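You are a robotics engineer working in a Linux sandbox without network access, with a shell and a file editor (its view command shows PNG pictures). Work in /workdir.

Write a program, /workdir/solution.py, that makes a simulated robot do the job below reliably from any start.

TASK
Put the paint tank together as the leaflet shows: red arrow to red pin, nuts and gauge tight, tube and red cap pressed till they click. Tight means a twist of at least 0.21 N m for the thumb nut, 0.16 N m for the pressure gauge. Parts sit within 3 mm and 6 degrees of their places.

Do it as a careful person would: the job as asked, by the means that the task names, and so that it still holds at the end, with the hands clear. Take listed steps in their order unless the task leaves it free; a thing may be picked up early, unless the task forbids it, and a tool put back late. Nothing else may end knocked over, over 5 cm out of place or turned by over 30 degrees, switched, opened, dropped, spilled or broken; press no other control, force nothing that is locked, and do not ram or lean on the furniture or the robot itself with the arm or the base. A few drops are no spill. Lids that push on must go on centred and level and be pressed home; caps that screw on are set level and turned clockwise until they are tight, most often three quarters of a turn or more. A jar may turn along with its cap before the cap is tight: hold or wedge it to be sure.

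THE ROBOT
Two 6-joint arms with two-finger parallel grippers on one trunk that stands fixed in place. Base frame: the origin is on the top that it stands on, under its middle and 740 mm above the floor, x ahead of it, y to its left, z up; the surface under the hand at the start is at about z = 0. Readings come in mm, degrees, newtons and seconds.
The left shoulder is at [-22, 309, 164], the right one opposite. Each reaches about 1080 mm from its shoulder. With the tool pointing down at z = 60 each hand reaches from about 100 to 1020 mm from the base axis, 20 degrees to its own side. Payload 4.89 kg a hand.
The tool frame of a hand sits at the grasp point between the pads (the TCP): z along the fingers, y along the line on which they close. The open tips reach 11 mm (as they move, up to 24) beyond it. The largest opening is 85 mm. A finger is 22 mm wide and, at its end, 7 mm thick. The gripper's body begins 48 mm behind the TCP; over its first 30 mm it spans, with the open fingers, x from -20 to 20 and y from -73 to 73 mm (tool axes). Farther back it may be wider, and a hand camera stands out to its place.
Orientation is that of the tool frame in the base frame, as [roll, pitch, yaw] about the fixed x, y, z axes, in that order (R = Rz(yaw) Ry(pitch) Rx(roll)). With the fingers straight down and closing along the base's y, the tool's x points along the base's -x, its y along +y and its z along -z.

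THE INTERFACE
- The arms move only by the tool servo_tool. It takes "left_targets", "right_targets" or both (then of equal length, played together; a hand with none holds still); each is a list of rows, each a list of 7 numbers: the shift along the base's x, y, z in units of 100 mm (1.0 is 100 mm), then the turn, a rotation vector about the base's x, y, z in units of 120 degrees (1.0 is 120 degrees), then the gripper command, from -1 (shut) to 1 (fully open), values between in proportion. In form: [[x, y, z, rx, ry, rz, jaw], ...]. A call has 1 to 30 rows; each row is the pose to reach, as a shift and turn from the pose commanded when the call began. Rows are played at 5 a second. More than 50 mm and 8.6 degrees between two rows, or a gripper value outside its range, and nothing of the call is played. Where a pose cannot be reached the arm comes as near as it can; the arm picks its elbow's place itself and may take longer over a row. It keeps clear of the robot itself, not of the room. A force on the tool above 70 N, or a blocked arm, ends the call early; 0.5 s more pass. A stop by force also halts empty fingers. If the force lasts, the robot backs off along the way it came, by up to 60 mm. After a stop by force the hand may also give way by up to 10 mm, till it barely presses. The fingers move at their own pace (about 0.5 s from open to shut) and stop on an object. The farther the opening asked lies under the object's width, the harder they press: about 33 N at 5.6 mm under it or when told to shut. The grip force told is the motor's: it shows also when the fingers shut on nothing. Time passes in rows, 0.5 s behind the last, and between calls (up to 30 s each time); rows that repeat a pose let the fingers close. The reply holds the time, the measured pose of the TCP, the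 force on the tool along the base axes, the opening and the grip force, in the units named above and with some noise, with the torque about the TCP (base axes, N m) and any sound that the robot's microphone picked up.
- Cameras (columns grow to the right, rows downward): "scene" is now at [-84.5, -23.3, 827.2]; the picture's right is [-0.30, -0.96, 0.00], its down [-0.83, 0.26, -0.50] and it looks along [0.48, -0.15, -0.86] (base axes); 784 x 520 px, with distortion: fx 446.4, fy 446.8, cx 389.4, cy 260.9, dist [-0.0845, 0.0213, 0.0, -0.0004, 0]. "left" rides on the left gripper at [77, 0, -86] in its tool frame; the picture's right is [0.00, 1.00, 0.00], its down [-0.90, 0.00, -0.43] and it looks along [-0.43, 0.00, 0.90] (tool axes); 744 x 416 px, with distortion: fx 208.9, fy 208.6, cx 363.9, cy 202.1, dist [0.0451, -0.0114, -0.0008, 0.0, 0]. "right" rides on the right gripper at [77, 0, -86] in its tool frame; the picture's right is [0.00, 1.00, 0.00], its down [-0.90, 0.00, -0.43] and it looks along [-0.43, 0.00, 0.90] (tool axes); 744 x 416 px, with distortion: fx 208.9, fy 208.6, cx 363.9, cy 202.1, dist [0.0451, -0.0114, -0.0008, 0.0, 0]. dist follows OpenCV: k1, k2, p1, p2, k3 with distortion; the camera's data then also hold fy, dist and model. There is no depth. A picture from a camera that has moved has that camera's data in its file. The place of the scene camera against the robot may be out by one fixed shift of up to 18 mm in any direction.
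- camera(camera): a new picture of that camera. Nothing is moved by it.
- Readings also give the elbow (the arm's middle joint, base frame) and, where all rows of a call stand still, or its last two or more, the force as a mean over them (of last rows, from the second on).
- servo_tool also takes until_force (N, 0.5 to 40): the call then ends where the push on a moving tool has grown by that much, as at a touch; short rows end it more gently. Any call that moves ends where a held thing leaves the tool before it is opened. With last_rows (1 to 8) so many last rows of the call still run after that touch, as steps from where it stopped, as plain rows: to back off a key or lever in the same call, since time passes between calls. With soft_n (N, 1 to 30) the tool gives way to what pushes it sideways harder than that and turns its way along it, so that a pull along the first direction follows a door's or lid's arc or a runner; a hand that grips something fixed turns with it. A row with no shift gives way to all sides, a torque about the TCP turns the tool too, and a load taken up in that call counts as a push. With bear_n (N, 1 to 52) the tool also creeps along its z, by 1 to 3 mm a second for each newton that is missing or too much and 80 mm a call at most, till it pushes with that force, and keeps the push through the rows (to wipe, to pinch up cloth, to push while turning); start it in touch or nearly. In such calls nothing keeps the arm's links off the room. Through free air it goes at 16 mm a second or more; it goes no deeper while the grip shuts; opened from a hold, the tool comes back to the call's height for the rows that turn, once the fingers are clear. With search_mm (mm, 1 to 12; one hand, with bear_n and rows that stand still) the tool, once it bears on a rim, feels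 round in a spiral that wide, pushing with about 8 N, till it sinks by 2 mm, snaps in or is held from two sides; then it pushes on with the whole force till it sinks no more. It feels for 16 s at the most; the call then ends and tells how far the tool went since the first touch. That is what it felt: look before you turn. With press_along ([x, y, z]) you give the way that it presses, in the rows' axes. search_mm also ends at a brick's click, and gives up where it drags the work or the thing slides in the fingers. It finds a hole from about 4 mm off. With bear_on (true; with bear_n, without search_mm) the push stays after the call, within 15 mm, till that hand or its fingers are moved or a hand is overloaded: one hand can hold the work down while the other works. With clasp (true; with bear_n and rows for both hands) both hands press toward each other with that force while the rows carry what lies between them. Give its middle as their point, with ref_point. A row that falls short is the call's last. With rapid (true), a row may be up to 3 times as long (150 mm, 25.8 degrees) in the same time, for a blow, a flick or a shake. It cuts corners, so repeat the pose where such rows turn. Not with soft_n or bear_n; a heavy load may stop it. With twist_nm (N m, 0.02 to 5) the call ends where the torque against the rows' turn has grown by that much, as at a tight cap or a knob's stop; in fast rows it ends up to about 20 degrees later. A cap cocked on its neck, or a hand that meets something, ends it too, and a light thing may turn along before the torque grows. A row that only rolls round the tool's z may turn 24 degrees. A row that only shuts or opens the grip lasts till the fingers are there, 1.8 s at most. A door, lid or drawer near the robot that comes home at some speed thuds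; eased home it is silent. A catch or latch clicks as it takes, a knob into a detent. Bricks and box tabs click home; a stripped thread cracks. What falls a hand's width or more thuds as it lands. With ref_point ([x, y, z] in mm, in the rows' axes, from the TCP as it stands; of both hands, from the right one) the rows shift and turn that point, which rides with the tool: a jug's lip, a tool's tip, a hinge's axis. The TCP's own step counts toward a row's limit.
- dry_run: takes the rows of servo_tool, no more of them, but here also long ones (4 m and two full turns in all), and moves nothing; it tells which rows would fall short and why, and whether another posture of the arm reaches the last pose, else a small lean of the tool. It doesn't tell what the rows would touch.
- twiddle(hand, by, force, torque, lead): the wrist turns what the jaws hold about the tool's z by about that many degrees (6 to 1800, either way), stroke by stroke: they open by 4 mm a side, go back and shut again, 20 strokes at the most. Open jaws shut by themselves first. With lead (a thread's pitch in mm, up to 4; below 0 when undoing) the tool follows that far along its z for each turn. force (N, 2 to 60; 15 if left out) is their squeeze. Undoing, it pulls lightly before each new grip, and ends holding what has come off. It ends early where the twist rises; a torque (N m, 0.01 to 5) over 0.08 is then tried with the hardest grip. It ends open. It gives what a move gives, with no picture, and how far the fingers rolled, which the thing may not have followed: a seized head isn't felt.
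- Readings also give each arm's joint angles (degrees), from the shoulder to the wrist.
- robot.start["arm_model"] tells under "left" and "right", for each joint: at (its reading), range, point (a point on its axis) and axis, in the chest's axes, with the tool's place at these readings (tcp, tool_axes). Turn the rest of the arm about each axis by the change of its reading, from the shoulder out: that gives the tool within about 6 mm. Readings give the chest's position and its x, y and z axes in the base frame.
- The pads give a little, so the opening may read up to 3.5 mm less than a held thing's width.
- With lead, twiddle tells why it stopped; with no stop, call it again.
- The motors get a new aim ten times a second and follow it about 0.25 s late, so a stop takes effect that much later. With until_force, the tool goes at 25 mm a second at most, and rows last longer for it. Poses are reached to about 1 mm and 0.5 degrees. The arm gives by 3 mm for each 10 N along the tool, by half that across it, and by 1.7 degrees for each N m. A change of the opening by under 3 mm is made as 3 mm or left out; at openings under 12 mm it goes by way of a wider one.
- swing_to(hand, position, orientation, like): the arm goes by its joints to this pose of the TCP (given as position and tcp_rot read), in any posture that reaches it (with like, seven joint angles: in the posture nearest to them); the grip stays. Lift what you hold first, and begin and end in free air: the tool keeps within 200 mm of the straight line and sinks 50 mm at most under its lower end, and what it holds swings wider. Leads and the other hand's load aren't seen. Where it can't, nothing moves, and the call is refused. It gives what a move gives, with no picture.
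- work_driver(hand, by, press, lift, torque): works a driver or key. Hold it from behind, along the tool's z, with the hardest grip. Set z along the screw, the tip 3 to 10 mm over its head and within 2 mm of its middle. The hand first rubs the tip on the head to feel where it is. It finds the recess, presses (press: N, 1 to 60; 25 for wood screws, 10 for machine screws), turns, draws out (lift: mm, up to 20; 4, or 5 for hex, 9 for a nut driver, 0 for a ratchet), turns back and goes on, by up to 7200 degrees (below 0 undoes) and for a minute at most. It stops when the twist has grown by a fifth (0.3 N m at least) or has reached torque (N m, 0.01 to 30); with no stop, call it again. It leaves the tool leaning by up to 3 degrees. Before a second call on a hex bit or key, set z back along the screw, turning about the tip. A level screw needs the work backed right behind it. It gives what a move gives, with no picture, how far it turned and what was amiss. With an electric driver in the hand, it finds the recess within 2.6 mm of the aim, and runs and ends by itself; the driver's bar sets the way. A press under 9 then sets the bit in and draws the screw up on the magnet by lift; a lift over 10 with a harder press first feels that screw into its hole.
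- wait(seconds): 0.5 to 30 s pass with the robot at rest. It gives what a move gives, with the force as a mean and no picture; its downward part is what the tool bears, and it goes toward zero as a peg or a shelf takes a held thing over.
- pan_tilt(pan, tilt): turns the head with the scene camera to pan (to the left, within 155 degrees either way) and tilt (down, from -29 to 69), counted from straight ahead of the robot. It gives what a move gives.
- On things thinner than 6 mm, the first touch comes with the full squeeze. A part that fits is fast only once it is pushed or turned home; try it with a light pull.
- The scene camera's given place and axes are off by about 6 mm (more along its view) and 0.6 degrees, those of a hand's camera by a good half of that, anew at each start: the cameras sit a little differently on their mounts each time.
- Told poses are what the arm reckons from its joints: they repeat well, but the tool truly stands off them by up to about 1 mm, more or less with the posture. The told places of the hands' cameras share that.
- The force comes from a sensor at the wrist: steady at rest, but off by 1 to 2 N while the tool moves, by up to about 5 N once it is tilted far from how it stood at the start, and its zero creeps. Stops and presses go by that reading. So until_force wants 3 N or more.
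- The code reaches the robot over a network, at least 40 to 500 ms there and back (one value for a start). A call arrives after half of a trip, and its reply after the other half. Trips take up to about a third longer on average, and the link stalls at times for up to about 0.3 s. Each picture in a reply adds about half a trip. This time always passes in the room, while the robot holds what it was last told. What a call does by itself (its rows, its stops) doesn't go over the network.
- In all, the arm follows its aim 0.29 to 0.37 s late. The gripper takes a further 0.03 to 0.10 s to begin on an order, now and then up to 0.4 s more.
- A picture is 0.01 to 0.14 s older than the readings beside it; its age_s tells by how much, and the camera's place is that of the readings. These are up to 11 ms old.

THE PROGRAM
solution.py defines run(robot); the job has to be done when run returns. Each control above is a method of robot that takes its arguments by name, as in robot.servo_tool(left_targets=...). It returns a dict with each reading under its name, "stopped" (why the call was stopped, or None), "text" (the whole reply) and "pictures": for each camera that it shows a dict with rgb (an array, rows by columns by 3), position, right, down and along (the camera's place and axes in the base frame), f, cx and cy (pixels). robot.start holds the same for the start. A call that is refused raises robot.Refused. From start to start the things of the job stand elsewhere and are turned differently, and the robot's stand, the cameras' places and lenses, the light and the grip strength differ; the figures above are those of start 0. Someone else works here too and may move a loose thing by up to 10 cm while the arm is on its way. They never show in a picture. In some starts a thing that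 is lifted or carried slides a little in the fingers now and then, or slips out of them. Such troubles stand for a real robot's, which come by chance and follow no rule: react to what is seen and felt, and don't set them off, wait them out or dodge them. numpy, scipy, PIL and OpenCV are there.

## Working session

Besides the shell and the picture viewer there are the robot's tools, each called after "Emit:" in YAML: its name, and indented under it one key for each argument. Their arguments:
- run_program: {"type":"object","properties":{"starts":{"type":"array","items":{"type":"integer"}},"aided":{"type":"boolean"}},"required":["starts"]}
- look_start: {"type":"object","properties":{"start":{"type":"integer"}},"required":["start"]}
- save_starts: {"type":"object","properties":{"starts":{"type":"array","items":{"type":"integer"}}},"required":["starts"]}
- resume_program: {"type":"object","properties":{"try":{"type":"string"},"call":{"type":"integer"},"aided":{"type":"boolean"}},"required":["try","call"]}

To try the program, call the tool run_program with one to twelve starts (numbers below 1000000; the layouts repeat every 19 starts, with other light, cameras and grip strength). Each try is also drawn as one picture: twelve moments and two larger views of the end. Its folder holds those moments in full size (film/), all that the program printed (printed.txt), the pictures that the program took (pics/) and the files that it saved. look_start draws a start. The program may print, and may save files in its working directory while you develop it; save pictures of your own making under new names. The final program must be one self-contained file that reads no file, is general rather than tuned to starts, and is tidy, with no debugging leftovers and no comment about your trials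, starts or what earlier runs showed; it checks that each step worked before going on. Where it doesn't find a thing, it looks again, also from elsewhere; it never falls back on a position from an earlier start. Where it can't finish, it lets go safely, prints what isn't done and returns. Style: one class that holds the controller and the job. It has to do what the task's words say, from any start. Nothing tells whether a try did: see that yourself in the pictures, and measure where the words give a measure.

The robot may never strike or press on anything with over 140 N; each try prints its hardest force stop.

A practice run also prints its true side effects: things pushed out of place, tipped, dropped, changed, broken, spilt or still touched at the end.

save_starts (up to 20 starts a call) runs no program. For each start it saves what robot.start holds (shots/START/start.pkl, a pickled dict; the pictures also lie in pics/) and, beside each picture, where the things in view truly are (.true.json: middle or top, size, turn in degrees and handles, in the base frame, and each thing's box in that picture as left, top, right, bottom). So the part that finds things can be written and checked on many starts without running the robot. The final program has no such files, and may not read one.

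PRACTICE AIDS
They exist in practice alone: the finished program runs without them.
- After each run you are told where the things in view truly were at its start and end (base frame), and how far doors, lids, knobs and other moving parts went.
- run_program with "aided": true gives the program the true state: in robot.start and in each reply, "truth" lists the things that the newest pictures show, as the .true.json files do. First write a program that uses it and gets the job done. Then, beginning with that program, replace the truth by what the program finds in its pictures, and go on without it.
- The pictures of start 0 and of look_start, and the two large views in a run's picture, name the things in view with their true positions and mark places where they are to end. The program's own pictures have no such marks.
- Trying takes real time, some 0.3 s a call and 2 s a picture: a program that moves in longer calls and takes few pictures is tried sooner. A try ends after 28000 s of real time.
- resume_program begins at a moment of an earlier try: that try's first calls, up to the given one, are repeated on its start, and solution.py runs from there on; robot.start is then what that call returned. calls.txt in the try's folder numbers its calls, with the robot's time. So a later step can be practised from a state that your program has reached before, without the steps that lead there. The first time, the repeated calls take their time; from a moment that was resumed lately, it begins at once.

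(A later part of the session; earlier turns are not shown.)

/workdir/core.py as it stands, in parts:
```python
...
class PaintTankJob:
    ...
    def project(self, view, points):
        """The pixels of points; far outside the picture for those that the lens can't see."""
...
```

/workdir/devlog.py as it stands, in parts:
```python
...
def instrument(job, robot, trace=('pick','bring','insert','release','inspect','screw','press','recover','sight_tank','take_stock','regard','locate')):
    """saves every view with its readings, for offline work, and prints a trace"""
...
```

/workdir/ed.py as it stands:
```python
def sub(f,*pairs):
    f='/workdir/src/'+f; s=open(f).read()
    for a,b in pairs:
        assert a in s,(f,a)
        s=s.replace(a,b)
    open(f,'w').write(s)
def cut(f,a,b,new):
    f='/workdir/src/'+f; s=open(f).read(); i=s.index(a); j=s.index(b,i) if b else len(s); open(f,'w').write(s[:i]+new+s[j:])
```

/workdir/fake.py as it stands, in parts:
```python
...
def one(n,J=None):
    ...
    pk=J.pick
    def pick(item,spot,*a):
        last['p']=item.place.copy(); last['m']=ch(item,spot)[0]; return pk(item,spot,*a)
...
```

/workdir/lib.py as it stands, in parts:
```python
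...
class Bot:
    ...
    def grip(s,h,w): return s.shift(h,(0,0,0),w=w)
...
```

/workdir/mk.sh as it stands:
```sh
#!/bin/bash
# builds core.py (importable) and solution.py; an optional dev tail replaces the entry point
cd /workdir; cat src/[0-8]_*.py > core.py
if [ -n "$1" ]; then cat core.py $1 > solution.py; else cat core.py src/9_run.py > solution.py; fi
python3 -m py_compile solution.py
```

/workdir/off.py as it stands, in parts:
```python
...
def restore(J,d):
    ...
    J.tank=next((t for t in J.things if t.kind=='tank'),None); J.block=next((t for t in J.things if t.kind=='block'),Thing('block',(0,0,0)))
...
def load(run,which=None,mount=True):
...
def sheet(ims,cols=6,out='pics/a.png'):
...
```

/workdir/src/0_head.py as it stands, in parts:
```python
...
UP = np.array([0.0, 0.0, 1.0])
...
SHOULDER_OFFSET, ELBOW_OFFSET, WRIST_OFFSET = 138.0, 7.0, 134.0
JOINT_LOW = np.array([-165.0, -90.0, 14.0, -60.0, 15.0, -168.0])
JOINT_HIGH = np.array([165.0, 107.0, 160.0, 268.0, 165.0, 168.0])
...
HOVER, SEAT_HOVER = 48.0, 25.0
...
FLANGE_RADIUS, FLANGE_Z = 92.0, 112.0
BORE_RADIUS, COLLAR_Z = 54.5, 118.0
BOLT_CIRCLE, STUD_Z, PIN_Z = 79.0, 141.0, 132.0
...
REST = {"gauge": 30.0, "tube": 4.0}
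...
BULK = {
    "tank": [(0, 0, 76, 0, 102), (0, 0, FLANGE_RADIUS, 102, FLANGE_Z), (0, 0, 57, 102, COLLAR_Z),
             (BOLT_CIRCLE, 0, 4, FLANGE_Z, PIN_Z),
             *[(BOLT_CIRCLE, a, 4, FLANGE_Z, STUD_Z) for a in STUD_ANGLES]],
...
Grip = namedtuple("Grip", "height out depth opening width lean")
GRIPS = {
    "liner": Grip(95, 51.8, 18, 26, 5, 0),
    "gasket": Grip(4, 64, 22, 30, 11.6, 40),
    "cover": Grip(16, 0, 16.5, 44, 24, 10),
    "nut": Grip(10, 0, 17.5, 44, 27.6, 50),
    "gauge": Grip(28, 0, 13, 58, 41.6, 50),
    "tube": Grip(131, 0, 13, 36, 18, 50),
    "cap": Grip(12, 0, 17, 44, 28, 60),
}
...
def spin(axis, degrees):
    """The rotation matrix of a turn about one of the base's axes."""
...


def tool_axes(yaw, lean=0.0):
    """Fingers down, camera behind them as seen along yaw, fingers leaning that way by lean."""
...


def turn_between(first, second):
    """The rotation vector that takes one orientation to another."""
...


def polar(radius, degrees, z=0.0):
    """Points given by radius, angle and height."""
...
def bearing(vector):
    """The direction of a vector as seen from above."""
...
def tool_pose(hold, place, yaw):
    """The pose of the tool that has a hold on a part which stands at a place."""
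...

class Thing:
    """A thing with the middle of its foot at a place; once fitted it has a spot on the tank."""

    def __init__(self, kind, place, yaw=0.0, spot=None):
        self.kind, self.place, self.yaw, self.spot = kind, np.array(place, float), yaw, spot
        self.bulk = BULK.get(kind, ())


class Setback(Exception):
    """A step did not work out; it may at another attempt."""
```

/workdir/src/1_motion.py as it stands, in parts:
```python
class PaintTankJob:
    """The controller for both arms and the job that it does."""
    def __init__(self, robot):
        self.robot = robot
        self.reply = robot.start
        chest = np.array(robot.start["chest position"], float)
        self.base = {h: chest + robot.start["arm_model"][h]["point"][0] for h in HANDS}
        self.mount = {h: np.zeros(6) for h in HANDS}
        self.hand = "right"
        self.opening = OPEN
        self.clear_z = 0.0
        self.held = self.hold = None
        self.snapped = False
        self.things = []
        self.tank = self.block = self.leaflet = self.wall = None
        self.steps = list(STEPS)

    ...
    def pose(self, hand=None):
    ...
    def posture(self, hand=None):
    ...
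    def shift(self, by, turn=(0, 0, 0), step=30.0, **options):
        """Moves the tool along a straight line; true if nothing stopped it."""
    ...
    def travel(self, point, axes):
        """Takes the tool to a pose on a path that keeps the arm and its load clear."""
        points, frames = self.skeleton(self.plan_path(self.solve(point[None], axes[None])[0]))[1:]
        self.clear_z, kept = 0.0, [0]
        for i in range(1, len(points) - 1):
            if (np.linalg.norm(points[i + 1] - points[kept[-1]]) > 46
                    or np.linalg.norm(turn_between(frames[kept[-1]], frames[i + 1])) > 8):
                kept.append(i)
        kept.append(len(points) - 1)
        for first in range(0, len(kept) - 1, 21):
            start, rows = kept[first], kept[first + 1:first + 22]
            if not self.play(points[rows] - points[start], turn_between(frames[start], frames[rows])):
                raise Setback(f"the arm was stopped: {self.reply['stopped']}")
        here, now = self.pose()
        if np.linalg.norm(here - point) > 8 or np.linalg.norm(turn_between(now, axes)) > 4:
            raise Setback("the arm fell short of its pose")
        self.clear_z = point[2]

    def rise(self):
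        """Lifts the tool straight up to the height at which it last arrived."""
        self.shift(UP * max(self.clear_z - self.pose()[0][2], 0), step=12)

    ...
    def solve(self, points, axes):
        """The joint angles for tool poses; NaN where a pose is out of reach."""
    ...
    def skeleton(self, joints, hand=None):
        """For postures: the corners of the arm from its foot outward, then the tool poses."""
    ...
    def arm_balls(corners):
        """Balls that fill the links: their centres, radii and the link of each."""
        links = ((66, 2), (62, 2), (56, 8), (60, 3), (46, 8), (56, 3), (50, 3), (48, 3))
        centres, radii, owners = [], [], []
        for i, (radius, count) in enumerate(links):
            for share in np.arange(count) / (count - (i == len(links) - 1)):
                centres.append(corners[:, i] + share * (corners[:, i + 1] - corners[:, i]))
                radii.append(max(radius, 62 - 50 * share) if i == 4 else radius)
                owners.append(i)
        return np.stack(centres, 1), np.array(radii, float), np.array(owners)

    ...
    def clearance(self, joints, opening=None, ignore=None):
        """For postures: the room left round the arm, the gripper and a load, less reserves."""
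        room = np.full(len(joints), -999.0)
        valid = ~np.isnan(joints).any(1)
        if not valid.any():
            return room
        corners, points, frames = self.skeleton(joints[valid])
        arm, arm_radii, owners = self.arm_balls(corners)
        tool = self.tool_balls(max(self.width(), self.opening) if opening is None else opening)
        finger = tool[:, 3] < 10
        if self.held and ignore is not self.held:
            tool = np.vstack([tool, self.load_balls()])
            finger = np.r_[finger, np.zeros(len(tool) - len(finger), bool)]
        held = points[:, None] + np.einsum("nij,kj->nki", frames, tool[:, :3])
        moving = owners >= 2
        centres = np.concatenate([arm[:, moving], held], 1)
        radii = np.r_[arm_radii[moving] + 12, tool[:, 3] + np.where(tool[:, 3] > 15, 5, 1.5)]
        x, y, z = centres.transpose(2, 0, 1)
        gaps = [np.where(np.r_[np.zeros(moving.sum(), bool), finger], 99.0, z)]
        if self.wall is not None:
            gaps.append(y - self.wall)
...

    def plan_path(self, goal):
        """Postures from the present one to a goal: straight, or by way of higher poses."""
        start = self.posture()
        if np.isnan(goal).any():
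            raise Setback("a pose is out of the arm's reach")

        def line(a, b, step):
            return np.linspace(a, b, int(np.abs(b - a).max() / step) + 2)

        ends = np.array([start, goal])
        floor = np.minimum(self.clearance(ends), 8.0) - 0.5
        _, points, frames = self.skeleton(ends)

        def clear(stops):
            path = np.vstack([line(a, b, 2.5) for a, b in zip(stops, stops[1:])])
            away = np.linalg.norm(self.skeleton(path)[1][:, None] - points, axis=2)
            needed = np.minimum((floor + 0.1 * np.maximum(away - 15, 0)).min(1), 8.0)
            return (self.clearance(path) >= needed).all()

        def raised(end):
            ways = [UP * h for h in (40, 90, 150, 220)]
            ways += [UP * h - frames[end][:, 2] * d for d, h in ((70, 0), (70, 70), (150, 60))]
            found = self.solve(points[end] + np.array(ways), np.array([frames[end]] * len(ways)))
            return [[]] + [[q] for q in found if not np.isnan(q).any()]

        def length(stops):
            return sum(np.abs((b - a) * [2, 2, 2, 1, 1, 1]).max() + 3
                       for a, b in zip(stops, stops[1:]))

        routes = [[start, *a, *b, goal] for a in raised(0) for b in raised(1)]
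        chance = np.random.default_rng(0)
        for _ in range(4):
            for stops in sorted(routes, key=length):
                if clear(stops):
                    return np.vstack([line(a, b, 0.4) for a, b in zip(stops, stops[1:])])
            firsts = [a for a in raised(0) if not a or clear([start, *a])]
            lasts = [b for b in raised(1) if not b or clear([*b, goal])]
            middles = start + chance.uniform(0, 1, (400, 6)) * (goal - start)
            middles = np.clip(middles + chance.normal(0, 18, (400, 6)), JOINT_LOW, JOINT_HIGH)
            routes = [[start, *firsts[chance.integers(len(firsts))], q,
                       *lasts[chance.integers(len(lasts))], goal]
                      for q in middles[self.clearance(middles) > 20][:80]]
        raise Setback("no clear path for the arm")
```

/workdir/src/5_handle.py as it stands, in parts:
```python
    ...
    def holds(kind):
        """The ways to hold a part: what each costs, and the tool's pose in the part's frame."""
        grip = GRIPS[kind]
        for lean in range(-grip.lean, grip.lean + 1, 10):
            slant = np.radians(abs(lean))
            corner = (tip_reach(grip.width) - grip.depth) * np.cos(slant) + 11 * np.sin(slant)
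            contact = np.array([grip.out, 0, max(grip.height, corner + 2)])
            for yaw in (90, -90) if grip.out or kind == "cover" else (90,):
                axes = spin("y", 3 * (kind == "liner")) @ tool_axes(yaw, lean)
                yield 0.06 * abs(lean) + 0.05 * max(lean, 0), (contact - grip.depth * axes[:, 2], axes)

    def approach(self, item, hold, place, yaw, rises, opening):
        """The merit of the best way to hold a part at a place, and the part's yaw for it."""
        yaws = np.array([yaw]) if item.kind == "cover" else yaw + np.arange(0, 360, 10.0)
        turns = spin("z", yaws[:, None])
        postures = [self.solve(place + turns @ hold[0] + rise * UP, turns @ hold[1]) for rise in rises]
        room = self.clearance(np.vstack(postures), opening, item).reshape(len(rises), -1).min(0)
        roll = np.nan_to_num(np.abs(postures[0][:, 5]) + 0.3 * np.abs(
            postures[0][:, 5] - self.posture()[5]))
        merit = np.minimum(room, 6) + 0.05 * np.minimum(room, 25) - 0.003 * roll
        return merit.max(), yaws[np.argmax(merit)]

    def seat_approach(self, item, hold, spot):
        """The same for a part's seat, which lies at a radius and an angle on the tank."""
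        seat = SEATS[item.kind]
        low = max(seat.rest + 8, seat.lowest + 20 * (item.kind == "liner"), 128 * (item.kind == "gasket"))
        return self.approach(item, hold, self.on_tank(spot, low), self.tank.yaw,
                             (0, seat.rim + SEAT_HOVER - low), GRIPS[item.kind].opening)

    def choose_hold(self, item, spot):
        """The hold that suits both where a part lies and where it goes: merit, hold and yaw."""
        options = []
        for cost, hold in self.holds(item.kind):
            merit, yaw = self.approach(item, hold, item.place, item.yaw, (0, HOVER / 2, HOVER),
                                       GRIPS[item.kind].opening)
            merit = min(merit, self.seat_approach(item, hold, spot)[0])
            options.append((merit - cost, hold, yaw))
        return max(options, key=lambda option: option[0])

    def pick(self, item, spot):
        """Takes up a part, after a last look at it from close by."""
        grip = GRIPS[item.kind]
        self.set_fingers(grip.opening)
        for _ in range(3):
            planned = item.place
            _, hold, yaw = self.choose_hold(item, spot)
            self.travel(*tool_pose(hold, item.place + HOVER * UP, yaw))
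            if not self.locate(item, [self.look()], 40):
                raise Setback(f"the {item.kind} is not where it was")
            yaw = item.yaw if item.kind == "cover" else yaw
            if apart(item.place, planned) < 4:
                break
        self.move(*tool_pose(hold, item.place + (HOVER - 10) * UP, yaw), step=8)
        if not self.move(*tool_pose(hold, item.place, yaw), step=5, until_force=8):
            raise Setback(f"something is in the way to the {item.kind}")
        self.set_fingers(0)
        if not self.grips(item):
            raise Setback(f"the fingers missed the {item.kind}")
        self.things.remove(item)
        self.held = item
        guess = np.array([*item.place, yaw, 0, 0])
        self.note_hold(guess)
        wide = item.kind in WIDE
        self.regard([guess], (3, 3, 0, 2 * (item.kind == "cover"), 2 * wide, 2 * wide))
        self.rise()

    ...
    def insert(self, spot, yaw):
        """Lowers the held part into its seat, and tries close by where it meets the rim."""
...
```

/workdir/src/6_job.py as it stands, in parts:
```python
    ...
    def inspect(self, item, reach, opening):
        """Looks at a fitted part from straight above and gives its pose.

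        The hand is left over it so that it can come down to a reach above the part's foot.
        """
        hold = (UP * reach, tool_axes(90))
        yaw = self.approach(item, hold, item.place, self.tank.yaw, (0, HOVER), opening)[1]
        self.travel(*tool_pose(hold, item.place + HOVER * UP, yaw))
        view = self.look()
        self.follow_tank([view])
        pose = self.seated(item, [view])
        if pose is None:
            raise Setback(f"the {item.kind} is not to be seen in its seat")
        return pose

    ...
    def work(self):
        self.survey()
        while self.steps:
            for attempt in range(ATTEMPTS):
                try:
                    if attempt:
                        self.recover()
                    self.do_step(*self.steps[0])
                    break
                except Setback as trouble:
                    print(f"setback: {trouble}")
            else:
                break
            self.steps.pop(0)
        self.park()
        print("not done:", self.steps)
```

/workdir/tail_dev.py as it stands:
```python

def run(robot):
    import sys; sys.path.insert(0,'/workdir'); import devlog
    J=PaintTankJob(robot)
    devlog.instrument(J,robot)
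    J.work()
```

View /workdir/pics/a.png

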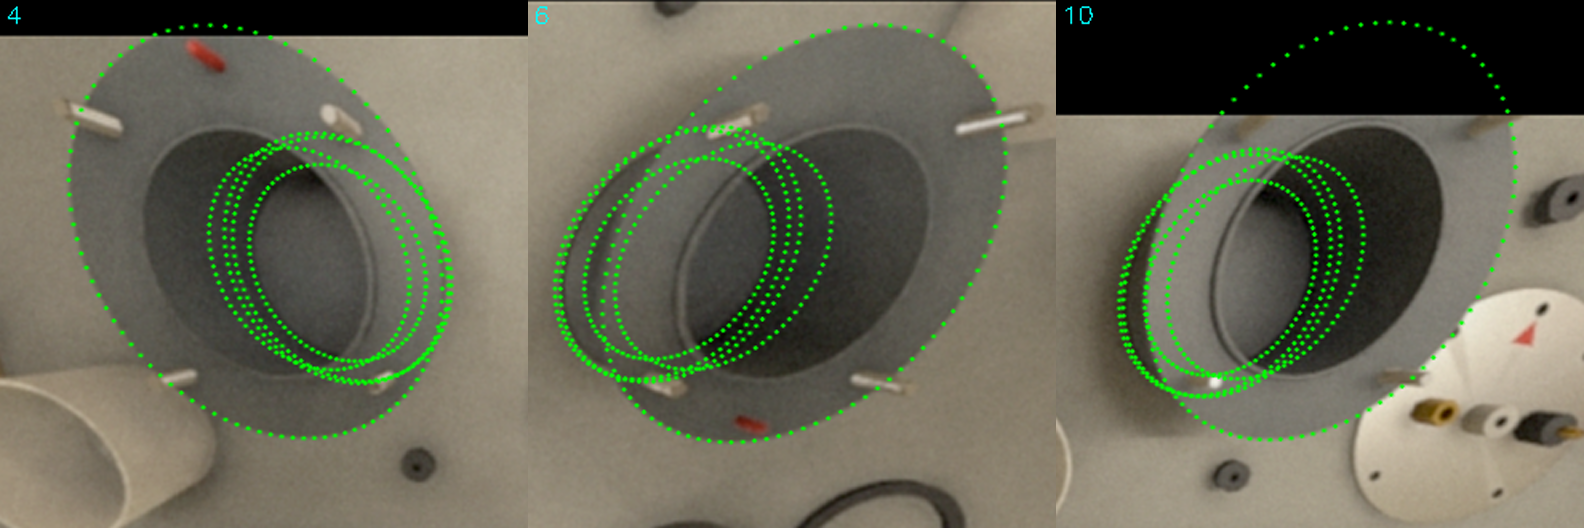

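```bash
cd /workdir; python - <<'E'
from ed import *
sub('0_head.py',('''    "tank": [(0, 0, 76, 0, 102), (0, 0, FLANGE_RADIUS, 102, FLANGE_Z), (0, 0, 57, 102, COLLAR_Z),
             (BOLT_CIRCLE, 0, 4, FLANGE_Z, PIN_Z),''','''    "tank": [(0, 0, 76, 0, 12), (0, 0, 58, 0, COLLAR_Z), (0, 0, FLANGE_RADIUS, 102, FLANGE_Z),
             (BOLT_CIRCLE, 0, 4, FLANGE_Z, PIN_Z),'''),
 ('Grip(10, 0, 17.5, 44, 27.6, 50)','Grip(10, 0, 17.5, 44, 27.6, 70)'),('Grip(12, 0, 17, 44, 28, 60)','Grip(12, 0, 17, 44, 28, 70)'),('Grip(28, 0, 13, 58, 41.6, 50)','Grip(28, 0, 13, 58, 41.6, 60)'),('Grip(131, 0, 13, 36, 18, 50)','Grip(130, 0, 13, 36, 18, 60)'))
cut('1_motion.py','    def plan_path',None,'''    def plan_path(self, goal):
        """Postures from the present one to a goal: straight, by higher poses, or roundabout."""
        if np.isnan(goal).any():
            raise Setback("a pose is out of the arm's reach")
        ends = np.array([self.posture(), goal])
        floor = np.minimum(self.clearance(ends), 8.0) - 0.5
        _, points, frames = self.skeleton(ends)

        def line(stops, step):
            return np.vstack([np.linspace(a, b, int(np.abs(b - a).max() / step) + 2)
                              for a, b in zip(stops, stops[1:])])

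        def clear(stops):
            path = line(stops, 2.0)
            away = np.linalg.norm(self.skeleton(path)[1][:, None] - points, axis=2)
            needed = np.minimum((floor + 0.06 * np.maximum(away - 15, 0)).min(1), 8.0)
            return path, np.logical_and.accumulate(self.clearance(path) >= needed)

        def length(stops):
            return (np.abs(np.diff(stops, axis=0) * [2, 2, 2, 1, 1, 1]).max(1) + 3).sum()

        def ways_out(end):
            ways = [UP * h for h in (40, 90, 150, 220)]
            ways += [UP * h - frames[end][:, 2] * d for d, h in ((70, 0), (70, 70), (150, 60))]
            found = self.solve(points[end] + np.array(ways), np.array([frames[end]] * len(ways)))
            return [[ends[end]]] + [[ends[end], q] for q in found if not np.isnan(q).any()
                                    and clear([ends[end], q])[1].all()]

        def grow(tree, target):
            route = min(tree, key=lambda stops: length([stops[-1], target]))
            path, free = clear([route[-1], target])
            if free[1]:
                tree.append(route + [path[free][-1]])
            return free.all()

        if clear(ends)[1].all():
            return line(ends, 0.4)
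        trees = ways_out(0), ways_out(1)
        for stops in sorted((a + b[::-1] for a in trees[0] for b in trees[1]), key=length):
            if clear(stops)[1].all():
                return line(stops, 0.4)
        chance = np.random.default_rng(0)
        for turn in range(800):
            stray = chance.normal(0, (20, 20, 25, 8, 8, 30))
            stray[3] += stray[1] + stray[2]
            target = ends[0] + chance.uniform() * (goal - ends[0]) + stray
            grow(trees[turn % 2], np.clip(target, JOINT_LOW, JOINT_HIGH))
            if grow(trees[1 - turn % 2], trees[turn % 2][-1][-1]):
                stops, short = trees[0][-1] + trees[1][-1][::-1], [0]
                while short[-1] < len(stops) - 1:
                    short.append(max(i for i in range(short[-1] + 1, len(stops)) if i == short[-1] + 1
                                     or clear([stops[short[-1]], stops[i]])[1].all()))
                return line([stops[i] for i in short], 0.4)
        raise Setback("no clear path for the arm")

''')
sub('5_handle.py',('range(-grip.lean, grip.lean + 1, 10)','range(-grip.lean, grip.lean + 1, 5)'),('np.arange(0, 360, 10.0)','np.arange(0, 360, 4.0)'))
cut('5_handle.py','        options = []\n','    def pick','''        best = -np.inf, None, None
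        for cost, hold in sorted(self.holds(item.kind), key=lambda option: option[0]):
            if best[0] > 7 - cost:
                break
            merit, yaw = self.approach(item, hold, item.place, item.yaw, (0, HOVER / 2, HOVER),
                                       GRIPS[item.kind].opening)
            if merit - cost > best[0]:
                merit = min(merit, self.seat_approach(item, hold, spot)[0])
            if merit - cost > best[0]:
                best = merit - cost, hold, yaw
        return best

''')
E
./mk.sh tail_dev.py; time OMP_NUM_THREADS=1 python fake.py
```

```text
 0 views 8 lin 7/-0 gas 7/-0 cov 7/-0 nut 6/-10 nut 7/+0 nut 7/-0 nut 6/-0 gau 5/-15 tub 5/-25 cap 5/-15  rows 1704 cpu 9
 1 views 8 lin 7/+0 gas 7/-0 cov 7/-0 nut 6/+5 nut 6/-0 nut 5/+10 nut 5/+10 gau 4/-25 tub 4/-35 cap 4/-40  rows 1755 cpu 14
 2 views 8 lin 6/-0 gas 7/-0 cov 7/-0 nut 7/+0 nut 6/+0 nut 5/+5 nut 5/+5 gau 6/+5 tub 5/-15 cap 5/-25  rows 1742 cpu 9
 3 views 8 lin 7/+0 gas 7/+0 cov 7/+0 nut 6/-10 nut 7/+0 nut 7/-0 nut 6/+0 gau 5/-15 tub 5/-25 cap 6/-10  rows 1706 cpu 9
 4 views 8 lin 7/+0 gas 6/-5 cov 7/-0 nut 6/-10 nut 6/+0 nut 6/-0 nut 6/-0 gau 5/-20 tub 5/-25 cap -10/+30![ 428 -538]  rows 1738 cpu 11
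 5 views 8 lin 6/-0 <<gasket [ 103 -569] m6 ['install', 'pick', 'pick']: no clear path for the arm>> cov 7/+0 nut 7/-0 nut 7/-0 nut 7/-0 nut 6/-0 gau 4/-20 tub 6/-0 cap 6/-5  rows 1565 cpu 16
 6 views 8 lin 6/+0 <<gasket [ 182 -705] m5 ['install', 'pick', 'pick']: no clear path for the arm>> cov 7/+0 nut 6/-10 nut 7/-0 nut 6/-5 nut 5/-30 gau 4/+20 tub 6/+5 cap 6/+5  rows 1541 cpu 17
 7 views 8 lin 7/+0 gas 6/-0 cov 7/-0 nut 6/-10 nut 7/-0 nut 7/+0 nut 6/-0 gau 5/-20 tub 5/-20 cap 6/-10  rows 1686 cpu 8
 8 views 8 lin 6/+0 <<gasket [ 172 -647] m7 ['install', 'pick', 'pick']: no clear path for the arm>> cov 7/-0 nut 7/-0 nut 7/+0 nut 7/-0 nut 6/+5 gau 7/-0 tub 6/+0 cap 7/-0  rows 1517 cpu 14
 9 views 8 lin 7/+0 gas 7/-0 cov 7/-0 nut 6/-10 nut 7/+0 nut 6/+0 nut 6/+5 gau 5/-15 tub 5/-20 cap 5/-25  rows 1710 cpu 9
10 views 8 lin 7/+0 gas 6/-0 cov 7/+0 nut 6/-10 nut 7/+0 nut 6/+0 nut 6/-15 gau 4/-25 tub 5/-25 cap 4/-35  rows 1740 cpu 10
11 views 8 lin 6/+0 gas 5/-15 cov 7/+0 nut 6/-10 nut 6/-20 nut 6/+5 nut 5/-25 gau 6/-0 tub 6/-0 cap 6/-10  rows 1664 cpu 9
12 views 8 lin 7/+0 gas 6/-0 cov 7/-0 nut 6/-10 nut 7/-0 nut 7/-0 nut 7/-5 gau 4/-30 tub 5/-25 cap 4/-40  rows 1693 cpu 9
13 views 8 lin 6/+0 gas 6/+0 cov 7/-0 nut 7/+0 nut 7/-0 nut 6/+0 nut -9/-70![ 192 -411] gau -3/-40![ 338 -686] tub 6/-10 <<cap [ 111 -614] m6 ['install', 'pick', 'pick']: no clear path for the arm>>  rows 1621 cpu 21
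14 views 8 lin 6/+0 <<gasket [ 211 -571] m5 ['install', 'pick', 'pick']: no clear path for the arm>> cov 7/+0 nut 7/-0 nut 7/-0 nut 7/-5 nut 2/-65 gau 4/-25 tub 6/-0 cap 6/-0  rows 1562 cpu 19
15 views 8 lin 6/-0 gas 5/-15 cov 7/+0 nut 6/-10 nut 6/-20 nut 5/+10 nut -11/-70![ 202 -482] gau 6/-5 tub 6/+5 cap 6/+0  rows 1731 cpu 12
16 views 8 lin 7/+0 gas 6/-5 cov 7/-0 nut 6/-10 nut 6/+5 nut 6/-0 nut 5/-15 gau 5/-20 tub 5/-25 cap -9/-25![ 632 -478]  rows 1738 cpu 15
17 views 8 lin 7/+0 gas 7/-0 cov 7/-0 nut 6/-10 nut 7/-0 nut 7/+0 nut 6/-0 gau 5/-20 tub 5/-20 cap 6/-15  rows 1691 cpu 9
18 views 8 lin 7/+0 gas 7/+0 cov 7/+0 nut 6/-10 nut 7/+0 nut 6/-0 nut 6/-5 gau 5/-15 tub 5/-20 cap 4/-35  rows 1744 cpu 12
real	2m1.831s
user	3m49.780s
sys	0m1.510s
```

```bash
cd /workdir
python - <<'E'
from ed import *
sub('1_motion.py',("""        arm, arm_radii, owners = self.arm_balls(corners)
        tool =""","""        arm, arm_radii, owners = self.arm_balls(corners)
        if self.hand == "right":
            # The shoulder stands out sideways, and on its way it may have had to pass the tank.
            nearest = np.maximum(joints[valid, 0] + 90, bearing(self.tank.place - corners[0, 1]))
            arm[:, np.argmax(owners == 2)] = corners[:, 1] + polar(SHOULDER_OFFSET + 10, nearest)
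        tool ="""))
sub('0_head.py',('Grip(4, 64, 22, 30, 11.6, 40)','Grip(4, 64, 22, 30, 11.6, 70)'))
E
./mk.sh tail_dev.py; time OMP_NUM_THREADS=1 python fake.py 5 6 8 11 13 14 15
```

```text
 5 views 8 lin 6/-0 gas 3/-50 cov 7/+0 nut 7/-0 nut 7/-0 nut 7/-0 nut 6/-0 gau 4/-20 tub 6/-0 cap 6/-5  rows 1687 cpu 10
 6 views 8 lin 6/+0 gas 5/-25 cov 7/+0 nut 6/-10 nut 7/-0 nut 6/-5 nut 5/-30 gau 4/+20 tub 6/+5 cap 6/+5  rows 1653 cpu 10
 8 views 8 lin 6/+0 gas 4/-45 cov 7/-0 nut 7/-0 nut 7/+0 nut 7/-0 nut 6/+5 gau 7/-0 tub 6/+0 cap 7/-0  rows 1638 cpu 9
11 views 8 lin 6/+0 gas 5/-15 cov 7/+0 nut 6/-10 nut 6/-20 nut 6/+5 nut 5/-25 gau 6/-0 tub 6/-0 cap 6/-10  rows 1664 cpu 10
13 views 8 lin 6/+0 gas 6/+0 cov 7/-0 nut 7/+0 nut 7/-0 nut 6/+0 nut -9/-70![ 192 -411] gau -3/-40![ 338 -686] tub 6/-10 cap 2/-65  rows 1746 cpu 14
14 views 8 lin 6/+0 gas 5/-20 cov 7/+0 nut 7/-0 nut 7/-0 nut 7/-5 nut 2/-65 gau 4/-25 tub 6/-0 cap 6/-0  rows 1677 cpu 11
15 views 8 lin 6/-0 gas 5/-15 cov 7/+0 nut 6/-10 nut 6/-20 nut 5/+10 nut -11/-70![ 202 -482] gau 6/-5 tub 6/+5 cap 6/+0  rows 1731 cpu 13
real	0m45.717s
user	1m16.391s
sys	0m1.465s
```

```bash
cd /workdir; python - <<'E'
from off import *
J,V=load('runs/018_start5',range(0,40))
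mount=J.mount
ims=[]
for v in V:
    if v.camera!='right' or v.n>20: continue
    restore(J,v.d); J.mount=mount
    sw=J.posture('right')[0]; side=polar(1,sw+90); out=polar(1,sw); b=J.base['right']
    c=J.project(v,b+170*side)
    if not(30<c[0]<714 and 0<c[1]<400): continue
    im=(255*(v.rgb/255.)**.7).astype(np.uint8); im=cv2.resize(im,None,fx=2,fy=2,interpolation=cv2.INTER_CUBIC)
    for s,col in ((138,(255,255,0)),(190,(0,255,0)),(215,(255,0,0))):
        t=np.radians(np.arange(0,360,8))[:,None]
        for u in J.project(v,b+s*side+60*(np.cos(t)*out+np.sin(t)*UP)): cv2.circle(im,tuple((u*2+.5).round().astype(int).tolist()),2,col,-1)
    x=int(np.clip(c[0]*2-350,0,1488-700)); y=int(np.clip(c[1]*2-250,0,832-500))
    ims.append(cv2.putText(im[y:y+500,x:x+700].copy(),str(v.n),(5,20),0,.7,(0,255,0),2))
print(len(ims)); sheet(ims[:4],2)
E
```

```text
8
```

View /workdir/pics/a.png

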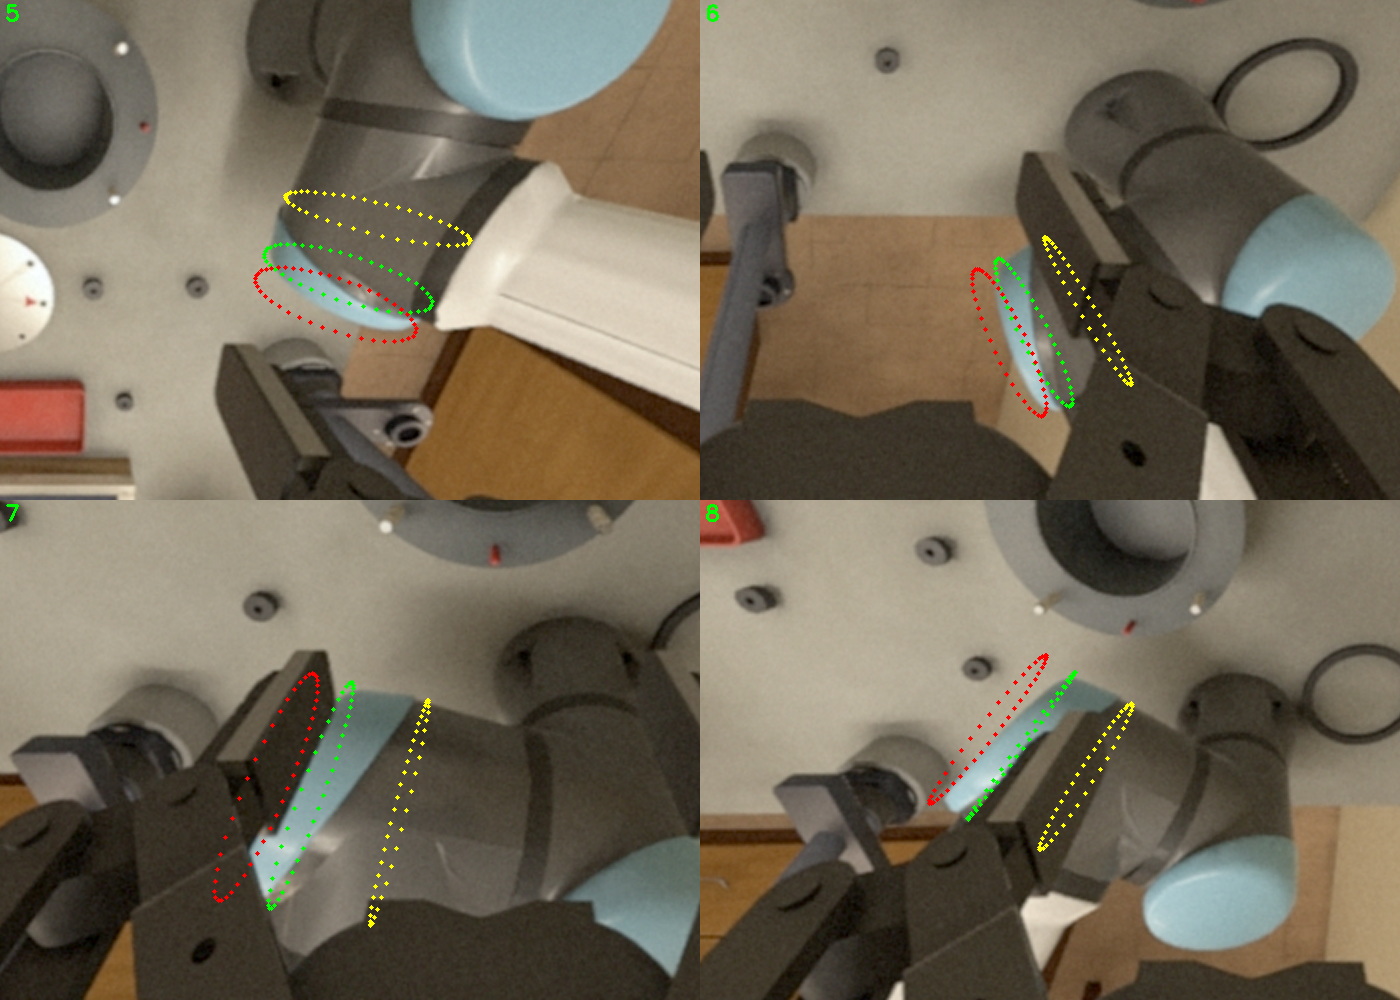

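```bash
cd /workdir; python - <<'E'
from ed import *
sub('1_motion.py',("radii.append(max(radius, 62 - 50 * share) if i == 4 else radius)","radii.append(max(radius, 62 - 50 * share) if i in (2, 4) else radius)"))
E
./mk.sh tail_dev.py; python t_hard.py
```

```text
4 cap (428, -538)
   room -6 (with hover -6) lean 30 yaw 276 [-20.  12. 147. 173. 117.  60.] [(-6, 'wall', 'L5'), (-5, 'cyl(449,-472 r28)', 'T[  0  34 -23  17]')]
   room -8 (with hover -8) lean 35 yaw 273 [-17.  15. 146. 175. 123.  66.] [(-8, 'cyl(394,-476 r28)', 'T[  0 -34 -23  17]'), (-6, 'cyl(449,-472 r28)', 'T[  0  34 -23  17]')]
   room -11 (with hover -11) lean -40 yaw 93 [ -14.   19.  146.  178.  128. -112.] [(-11, 'cyl(394,-476 r28)', 'T[  0  34 -23  17]'), (-10, 'cyl(449,-472 r28)', 'T[  0 -34 -23  17]')]
13 nut (192, -411)
   room 7 (with hover -11) lean -65 yaw 93 [ 34.  11. 156. 119. 141. -35.] [(7, 'cyl(328,-345 r58)', 'T[  0 -48 -72  24]'), (9, 'cyl(328,-345 r76)', 'T[  0 -45 -44  20]')]
   room 6 (with hover -11) lean -60 yaw 93 [ 32.   6. 158. 124. 139. -42.] [(6, 'cyl(328,-345 r58)', 'T[  0 -48 -72  24]'), (10, 'cyl(328,-345 r54)', 'T[  0 -48 -72  24]')]
   room 2 (with hover -5) lean -70 yaw 99 [ 39.  16. 156. 118. 144. -30.] [(2, 'floor', 'T[  0   0 -84  42]'), (9, 'cyl(328,-345 r76)', 'T[  0 -45 -44  20]')]
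13 gauge (338, -686)
   room -0 (with hover -2) lean -40 yaw 96 [ -50.   12.  157.  203.  111. -153.] [(0, 'cyl(404,-664 r4)', 'T[  0 -49 -44  20]'), (1, 'cyl(328,-345 r92)', 'L2')]
   room -0 (with hover -2) lean 40 yaw 276 [-50.  12. 157. 203. 111.  27.] [(0, 'cyl(404,-664 r4)', 'T[  0  49 -44  20]'), (1, 'cyl(328,-345 r92)', 'L2')]
   room -3 (with hover -5) lean -35 yaw 96 [ -52.    6.  155.  192.  108. -153.] [(-3, 'cyl(328,-345 r92)', 'L2'), (-3, 'cyl(404,-664 r4)', 'T[  0 -49 -44  20]')]
14 nut (193, -379)
   room 14 (with hover -9) lean -55 yaw 105 [ 41.   2. 160. 129. 137. -49.] [(15, 'floor', 'T[  0 -29  -7  13]'), (22, 'cyl(328,-345 r76)', 'T[  0 -34 -23  17]')]
   room 13 (with hover -3) lean -60 yaw 102 [ 43.   7. 156. 122. 138. -40.] [(13, 'floor', 'T[ 0 29 -7 13]'), (19, 'cyl(328,-345 r76)', 'T[  0 -34 -23  17]')]
   room 10 (with hover 7) lean -65 yaw 102 [ 45.  12. 154. 117. 140. -33.] [(10, 'floor', 'T[  0  34 -23  17]'), (17, 'cyl(328,-345 r76)', 'T[  0 -45 -44  20]')]
15 nut (202, -482)
   room 1 (with hover -12) lean -65 yaw 300 [-67.  18. 136.  89.  96.  -3.] [(1, 'cyl(328,-445 r92)', 'L2'), (3, 'cyl(272,-500 r14)', 'T[ 82   0 -97  32]')]
   room 1 (with hover -9) lean -70 yaw 300 [-67.  23. 134.  86.  96.  -2.] [(1, 'cyl(328,-445 r76)', 'T[  0  45 -44  20]'), (1, 'cyl(328,-445 r92)', 'L2')]
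   room 1 (with hover -14) lean -60 yaw 300 [-67.  14. 138.  92.  96.  -4.] [(1, 'cyl(272,-500 r14)', 'T[ 82   0 -97  32]'), (1, 'cyl(328,-445 r92)', 'L2')]
16 cap (632, -478)
   room -6 (with hover -6) lean -25 yaw 126 [ -12.   26.  122.  167.  106. -141.] [(-6, 'wall', 'L5'), (-3, 'leaf', 'L7')]
   room -8 (with hover -8) lean 25 yaw 306 [-12.  26. 122. 167. 106.  39.] [(-8, 'leaf', 'T[ 82   0 -97  32]'), (-6, 'wall', 'L5')]
   room -8 (with hover -8) lean -30 yaw 126 [ -10.   27.  123.  173.  110. -140.] [(-8, 'leaf', 'T[  0 -48 -72  24]'), (6, 'wall', 'L5')]
18 cap (640, -500)
   room 7 (with hover 7) lean -35 yaw 120 [ -10.   30.  122.  176.  116. -135.] [(7, 'wall', 'L5'), (9, 'cyl(602,-456 r11)', 'T[  0  34 -23  17]')]
   room 5 (with hover 5) lean -40 yaw 120 [  -8.   33.  123.  182.  120. -136.] [(5, 'cyl(584,-438 r28)', 'T[  0   0 -84  42]'), (5, 'cyl(602,-456 r11)', 'T[  0   0 -84  42]')]
   room 2 (with hover 2) lean -30 yaw 108 [ -10.   29.  116.  161.  116. -121.] [(2, 'wall', 'L5'), (4, 'cyl(602,-456 r11)', 'T[  0  34 -23  17]')]
```

```bash
cd /workdir; python - <<'E'
from ed import *
sub('0_head.py',("        self.clear_z = 0.0\n","        self.clear_z, self.way_out = 0.0, UP\n        self.heading, self.shunned = tool_axes(0), []\n"),
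('''class Thing:''','''def way_back(kind, axes):
    """The direction in which the hand leaves a part's place: small parts go along the fingers."""
    return -axes[..., 2] if kind in ("nut", "cap") else UP


class Thing:'''))
sub('1_motion.py',("""        points, frames = self.skeleton(self.plan_path(self.solve(point[None], axes[None])[0]))[1:]
        self.clear_z, kept = 0.0, [0]""","""        self.heading = axes
        points, frames = self.skeleton(self.plan_path(self.solve(point[None], axes[None])[0]))[1:]
        self.clear_z, self.way_out, kept = 0.0, UP, [0]"""),
('''        """Lifts the tool straight up to the height at which it last arrived."""
        self.shift(UP * max(self.clear_z - self.pose()[0][2], 0), step=12)''','''        """Draws the tool straight back to the height at which it last arrived."""
        self.shift(self.way_out / self.way_out[2] * max(self.clear_z - self.pose()[0][2], 0), step=12)'''))
sub('5_handle.py',('def approach(self, item, hold, place, yaw, rises, opening):','def approach(self, item, hold, place, yaw, stops, opening):'),
('''        """The merit of the best way to hold a part at a place, and the part's yaw for it."""''','''        """The merit of the best way to hold a part at a place, and the part's yaw for it.

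        The stops are those of the way there, in the part's frame.
        """'''),
('[self.solve(place + turns @ hold[0] + rise * UP, turns @ hold[1]) for rise in rises]','[self.solve(place + turns @ (hold[0] + stop), turns @ hold[1]) for stop in stops]'),
('reshape(len(rises), -1)','reshape(len(stops), -1)'),
("""        return merit.max(), yaws""","""        for axes in self.shunned:
            merit -= 2.5 * (np.linalg.norm(turn_between(axes, turns @ hold[1]), axis=1) < 25)
        return merit.max(), yaws"""),
('(0, seat.rim + SEAT_HOVER - low), GRIPS','np.outer((0, seat.rim + SEAT_HOVER - low), UP), GRIPS'),
("""            merit, yaw = self.approach(item, hold, item.place, item.yaw, (0, HOVER / 2, HOVER),
                                       GRIPS[item.kind].opening)""","""            stops = np.outer((0, HOVER / 2, HOVER), way_back(item.kind, hold[1]))
            merit, yaw = self.approach(item, hold, item.place, item.yaw, stops, GRIPS[item.kind].opening)"""),
("""            self.travel(*tool_pose(hold, item.place + HOVER * UP, yaw))
            if not self.locate""","""            way = way_back(item.kind, spin("z", yaw) @ hold[1])
            self.travel(*tool_pose(hold, item.place + HOVER * way, yaw))
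            self.way_out = way
            if not self.locate"""),
('item.place + (HOVER - 10) * UP, yaw)','item.place + (HOVER - 10) * way, yaw)'))
sub('6_job.py',('self.tank.yaw, (0, HOVER), opening)','self.tank.yaw, (0, HOVER * UP), opening)'),
("""                    print(f"setback: {trouble}")
""","""                    print(f"setback: {trouble}")
                    self.shunned.append(self.heading)
"""),("            self.steps.pop(0)\n","            self.steps.pop(0)\n            self.shunned.clear()\n"))
E
cat > tail_quick.py <<'E'

def run(robot):
    import sys; sys.path.insert(0,'/workdir'); import devlog
    J=PaintTankJob(robot)
    J.screw=lambda item: J.inspect(item, GRIPS[item.kind].height+GRIPS[item.kind].depth, GRIPS[item.kind].opening)
    devlog.instrument(J,robot)
    J.work()
E
./mk.sh tail_quick.py; time OMP_NUM_THREADS=1 python fake.py 4 13 14 15 16 18
```

```text
 4 views 8 lin 7/+0 gas 6/-5 cov 7/-0 nut 6/-10 nut 6/+0 nut 6/-0 nut 6/-0 gau 5/-20 tub 5/-25 cap -10/+30![ 428 -538]  rows 1738 cpu 14
13 views 8 lin 6/+0 gas 6/+0 cov 7/-0 nut 7/+0 nut 7/-0 nut 6/+0 nut -10/-70![ 192 -411] gau -7/-40![ 338 -686] tub 5/-15 cap -2/-70![ 111 -614]  rows 1751 cpu 17
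14 views 8 lin 6/+0 gas 5/-25 cov 7/+0 nut 7/-0 nut 7/-0 nut 7/-5 nut 2/-65 gau 4/-30 tub 6/-0 cap 6/-0  rows 1679 cpu 12
15 views 8 lin 6/-0 gas 5/-20 cov 7/+0 nut 6/-10 nut 6/-20 nut 5/+10 nut -15/-70![ 202 -482] gau 5/-25 tub 6/+5 cap 6/+5  rows 1758 cpu 15
16 views 8 lin 7/+0 gas 6/-5 cov 7/-0 nut 6/-10 nut 6/+0 nut 6/+5 nut 5/-15 gau 5/-20 tub 5/-25 cap -9/-25![ 632 -478]  rows 1733 cpu 18
18 views 8 lin 7/+0 gas 7/+0 cov 7/+0 nut 6/-10 nut 7/+0 nut 6/-0 nut 6/-5 gau 5/-15 tub 5/-20 cap 4/-35  rows 1744 cpu 14Traceback (most recent call last):
  File "<stdin>", line 2, in <module>
  File "/workdir/ed.py", line 4, in sub
    assert a in s,(f,a)
           ^^^^^^
AssertionError: ('/workdir/src/0_head.py', '        self.clear_z = 0.0\n')

real	0m46.622s
user	1m27.118s
sys	0m1.958s
```

```bash
cd /workdir; grep -n "^class" src/*.py; python - <<'E'
from ed import *
sub('0_head.py',('''class Thing:''','''def way_back(kind, axes):
    """The direction in which the hand leaves a part's place: small parts go along the fingers."""
    return -axes[..., 2] if kind in ("nut", "cap") else UP


class Thing:'''))
sub('1_motion.py',("        self.clear_z = 0.0\n","        self.clear_z, self.way_out = 0.0, UP\n        self.heading, self.shunned = tool_axes(0), []\n"),
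("""        points, frames = self.skeleton(self.plan_path(self.solve(point[None], axes[None])[0]))[1:]
        self.clear_z, kept = 0.0, [0]""","""        self.heading = axes
        points, frames = self.skeleton(self.plan_path(self.solve(point[None], axes[None])[0]))[1:]
        self.clear_z, self.way_out, kept = 0.0, UP, [0]"""),
('''        """Lifts the tool straight up to the height at which it last arrived."""
        self.shift(UP * max(self.clear_z - self.pose()[0][2], 0), step=12)''','''        """Draws the tool straight back to the height at which it last arrived."""
        self.shift(self.way_out / self.way_out[2] * max(self.clear_z - self.pose()[0][2], 0), step=12)'''))
sub('5_handle.py',('def approach(self, item, hold, place, yaw, rises, opening):','def approach(self, item, hold, place, yaw, stops, opening):'),
('''        """The merit of the best way to hold a part at a place, and the part's yaw for it."""''','''        """The merit of the best way to hold a part at a place, and the part's yaw for it.

        The stops are those of the way there, in the part's frame.
        """'''),
('[self.solve(place + turns @ hold[0] + rise * UP, turns @ hold[1]) for rise in rises]','[self.solve(place + turns @ (hold[0] + stop), turns @ hold[1]) for stop in stops]'),
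('reshape(len(rises), -1)','reshape(len(stops), -1)'),
("""        return merit.max(), yaws""","""        for axes in self.shunned:
            merit -= 2.5 * (np.linalg.norm(turn_between(axes, turns @ hold[1]), axis=1) < 25)
        return merit.max(), yaws"""),
('(0, seat.rim + SEAT_HOVER - low), GRIPS','np.outer((0, seat.rim + SEAT_HOVER - low), UP), GRIPS'),
("""            merit, yaw = self.approach(item, hold, item.place, item.yaw, (0, HOVER / 2, HOVER),
                                       GRIPS[item.kind].opening)""","""            stops = np.outer((0, HOVER / 2, HOVER), way_back(item.kind, hold[1]))
            merit, yaw = self.approach(item, hold, item.place, item.yaw, stops, GRIPS[item.kind].opening)"""),
("""            self.travel(*tool_pose(hold, item.place + HOVER * UP, yaw))
            if not self.locate""","""            way = way_back(item.kind, spin("z", yaw) @ hold[1])
            self.travel(*tool_pose(hold, item.place + HOVER * way, yaw))
            self.way_out = way
            if not self.locate"""),
('item.place + (HOVER - 10) * UP, yaw)','item.place + (HOVER - 10) * way, yaw)'))
sub('6_job.py',('self.tank.yaw, (0, HOVER), opening)','self.tank.yaw, (0, HOVER * UP), opening)'),
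("""                    print(f"setback: {trouble}")
""","""                    print(f"setback: {trouble}")
                    self.shunned.append(self.heading)
"""),("            self.steps.pop(0)\n","            self.steps.pop(0)\n            self.shunned.clear()\n"))
E
./mk.sh tail_quick.py; time OMP_NUM_THREADS=1 python fake.py 4 13 14 15 16 18
```

```text
src/0_head.py:173:class Thing:
src/0_head.py:181:class Setback(Exception):
src/1_motion.py:1:class PaintTankJob:
 4 views 8 lin 7/+0 gas 6/-5 cov 7/-0 nut 6/-10 nut 6/+0 nut 6/-0 nut 6/-0 gau 5/-20 tub 5/-25 cap -10/+30![ 428 -538]  rows 1738 cpu 15
13 views 8 lin 6/+0 gas 6/+0 cov 7/-0 nut 7/+0 nut 7/-0 nut 6/+0 nut 2/-65 gau -7/-40![ 338 -686] tub 5/-15 cap -2/-70![ 111 -614]  rows 1749 cpu 17
14 views 8 lin 6/+0 gas 5/-25 cov 7/+0 nut 7/-0 nut 7/-0 nut 7/-5 nut 3/-55 gau 4/-30 tub 6/-0 cap 6/-0  rows 1669 cpu 12
15 views 8 lin 6/-0 gas 5/-20 cov 7/+0 nut 6/-10 nut 6/-20 nut 5/+10 nut -3/-65![ 202 -482] gau 5/-25 tub 6/+5 cap 6/+5  rows 1757 cpu 18
16 views 8 lin 7/+0 gas 6/-5 cov 7/-0 nut 6/-10 nut 6/+0 nut 6/+5 nut 5/-20 gau 5/-20 tub 5/-25 cap -14/-20![ 632 -478]  rows 1718 cpu 17
18 views 8 lin 7/+0 gas 7/+0 cov 7/+0 nut 6/-10 nut 7/+0 nut 6/-5 nut 6/-0 gau 5/-15 tub 5/-20 cap 4/-35  rows 1730 cpu 13
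real	0m49.050s
user	1m28.358s
sys	0m2.033s
```

```bash
cd /workdir; python - <<'E'
from ed import *
cut('0_head.py','def way_back','class Thing','')
sub('5_handle.py',('''what each costs, and the tool's pose in the part's frame."""''','''what each costs, the tool's pose and its way back from there.

        The pose and the way are given in the part's frame.
        """'''),
("""                yield 0.06 * abs(lean) + 0.05 * max(lean, 0), (contact - grip.depth * axes[:, 2], axes)
""","""                cost, point = 0.06 * abs(lean) + 0.05 * max(lean, 0), contact - grip.depth * axes[:, 2]
                yield cost, (point, axes, UP)
                if abs(lean) > 15 and kind not in REST:
                    yield cost + 0.2, (point, axes, -axes[:, 2])
"""),
("way_back(item.kind, hold[1])","hold[2]"),('way_back(item.kind, spin("z", yaw) @ hold[1])','spin("z", yaw) @ hold[2]'))
E
./mk.sh tail_quick.py; time OMP_NUM_THREADS=1 python fake.py 4 5 13 15 16 18
```

```text
 4 views 8 lin 7/+0 gas 6/-5 cov 7/-0 nut 6/-10 nut 6/+0 nut 6/-0 nut 6/-0 gau 5/-20 tub 5/-25 cap -10/+30![ 428 -538]  rows 1738 cpu 16
 5 views 8 lin 6/-0 gas 3/-55 cov 7/+0 nut 7/-0 nut 7/-0 nut 7/-0 nut 6/-0 gau 4/-25 tub 6/-5 cap 6/-5  rows 1699 cpu 13
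13 views 8 lin 6/+0 gas 6/+0 cov 7/-0 nut 7/+0 nut 7/-0 nut 6/+0 nut 2/-65 gau -7/-40![ 338 -686] tub 5/-15 cap -2/-70![ 111 -614]  rows 1750 cpu 20
15 views 8 lin 6/-0 gas 5/-20 cov 7/+0 nut 6/-10 nut 6/-20 nut 5/+10 nut -4/-65![ 202 -482] gau 5/-25 tub 6/+5 cap 6/+5  rows 1758 cpu 20
16 views 8 lin 7/+0 gas 6/-5 cov 7/-0 nut 6/-10 nut 6/+0 nut 6/+5 nut 5/-15 gau 5/-20 tub 5/-25 cap -9/-25![ 632 -478]  rows 1734 cpu 18
18 views 8 lin 7/+0 gas 7/-0 cov 7/+0 nut 6/-10 nut 7/+0 nut 6/-0 nut 6/-5 gau 5/-15 tub 5/-20 cap 4/-35  rows 1744 cpu 13
real	0m52.296s
user	1m38.316s
sys	0m2.186s
```

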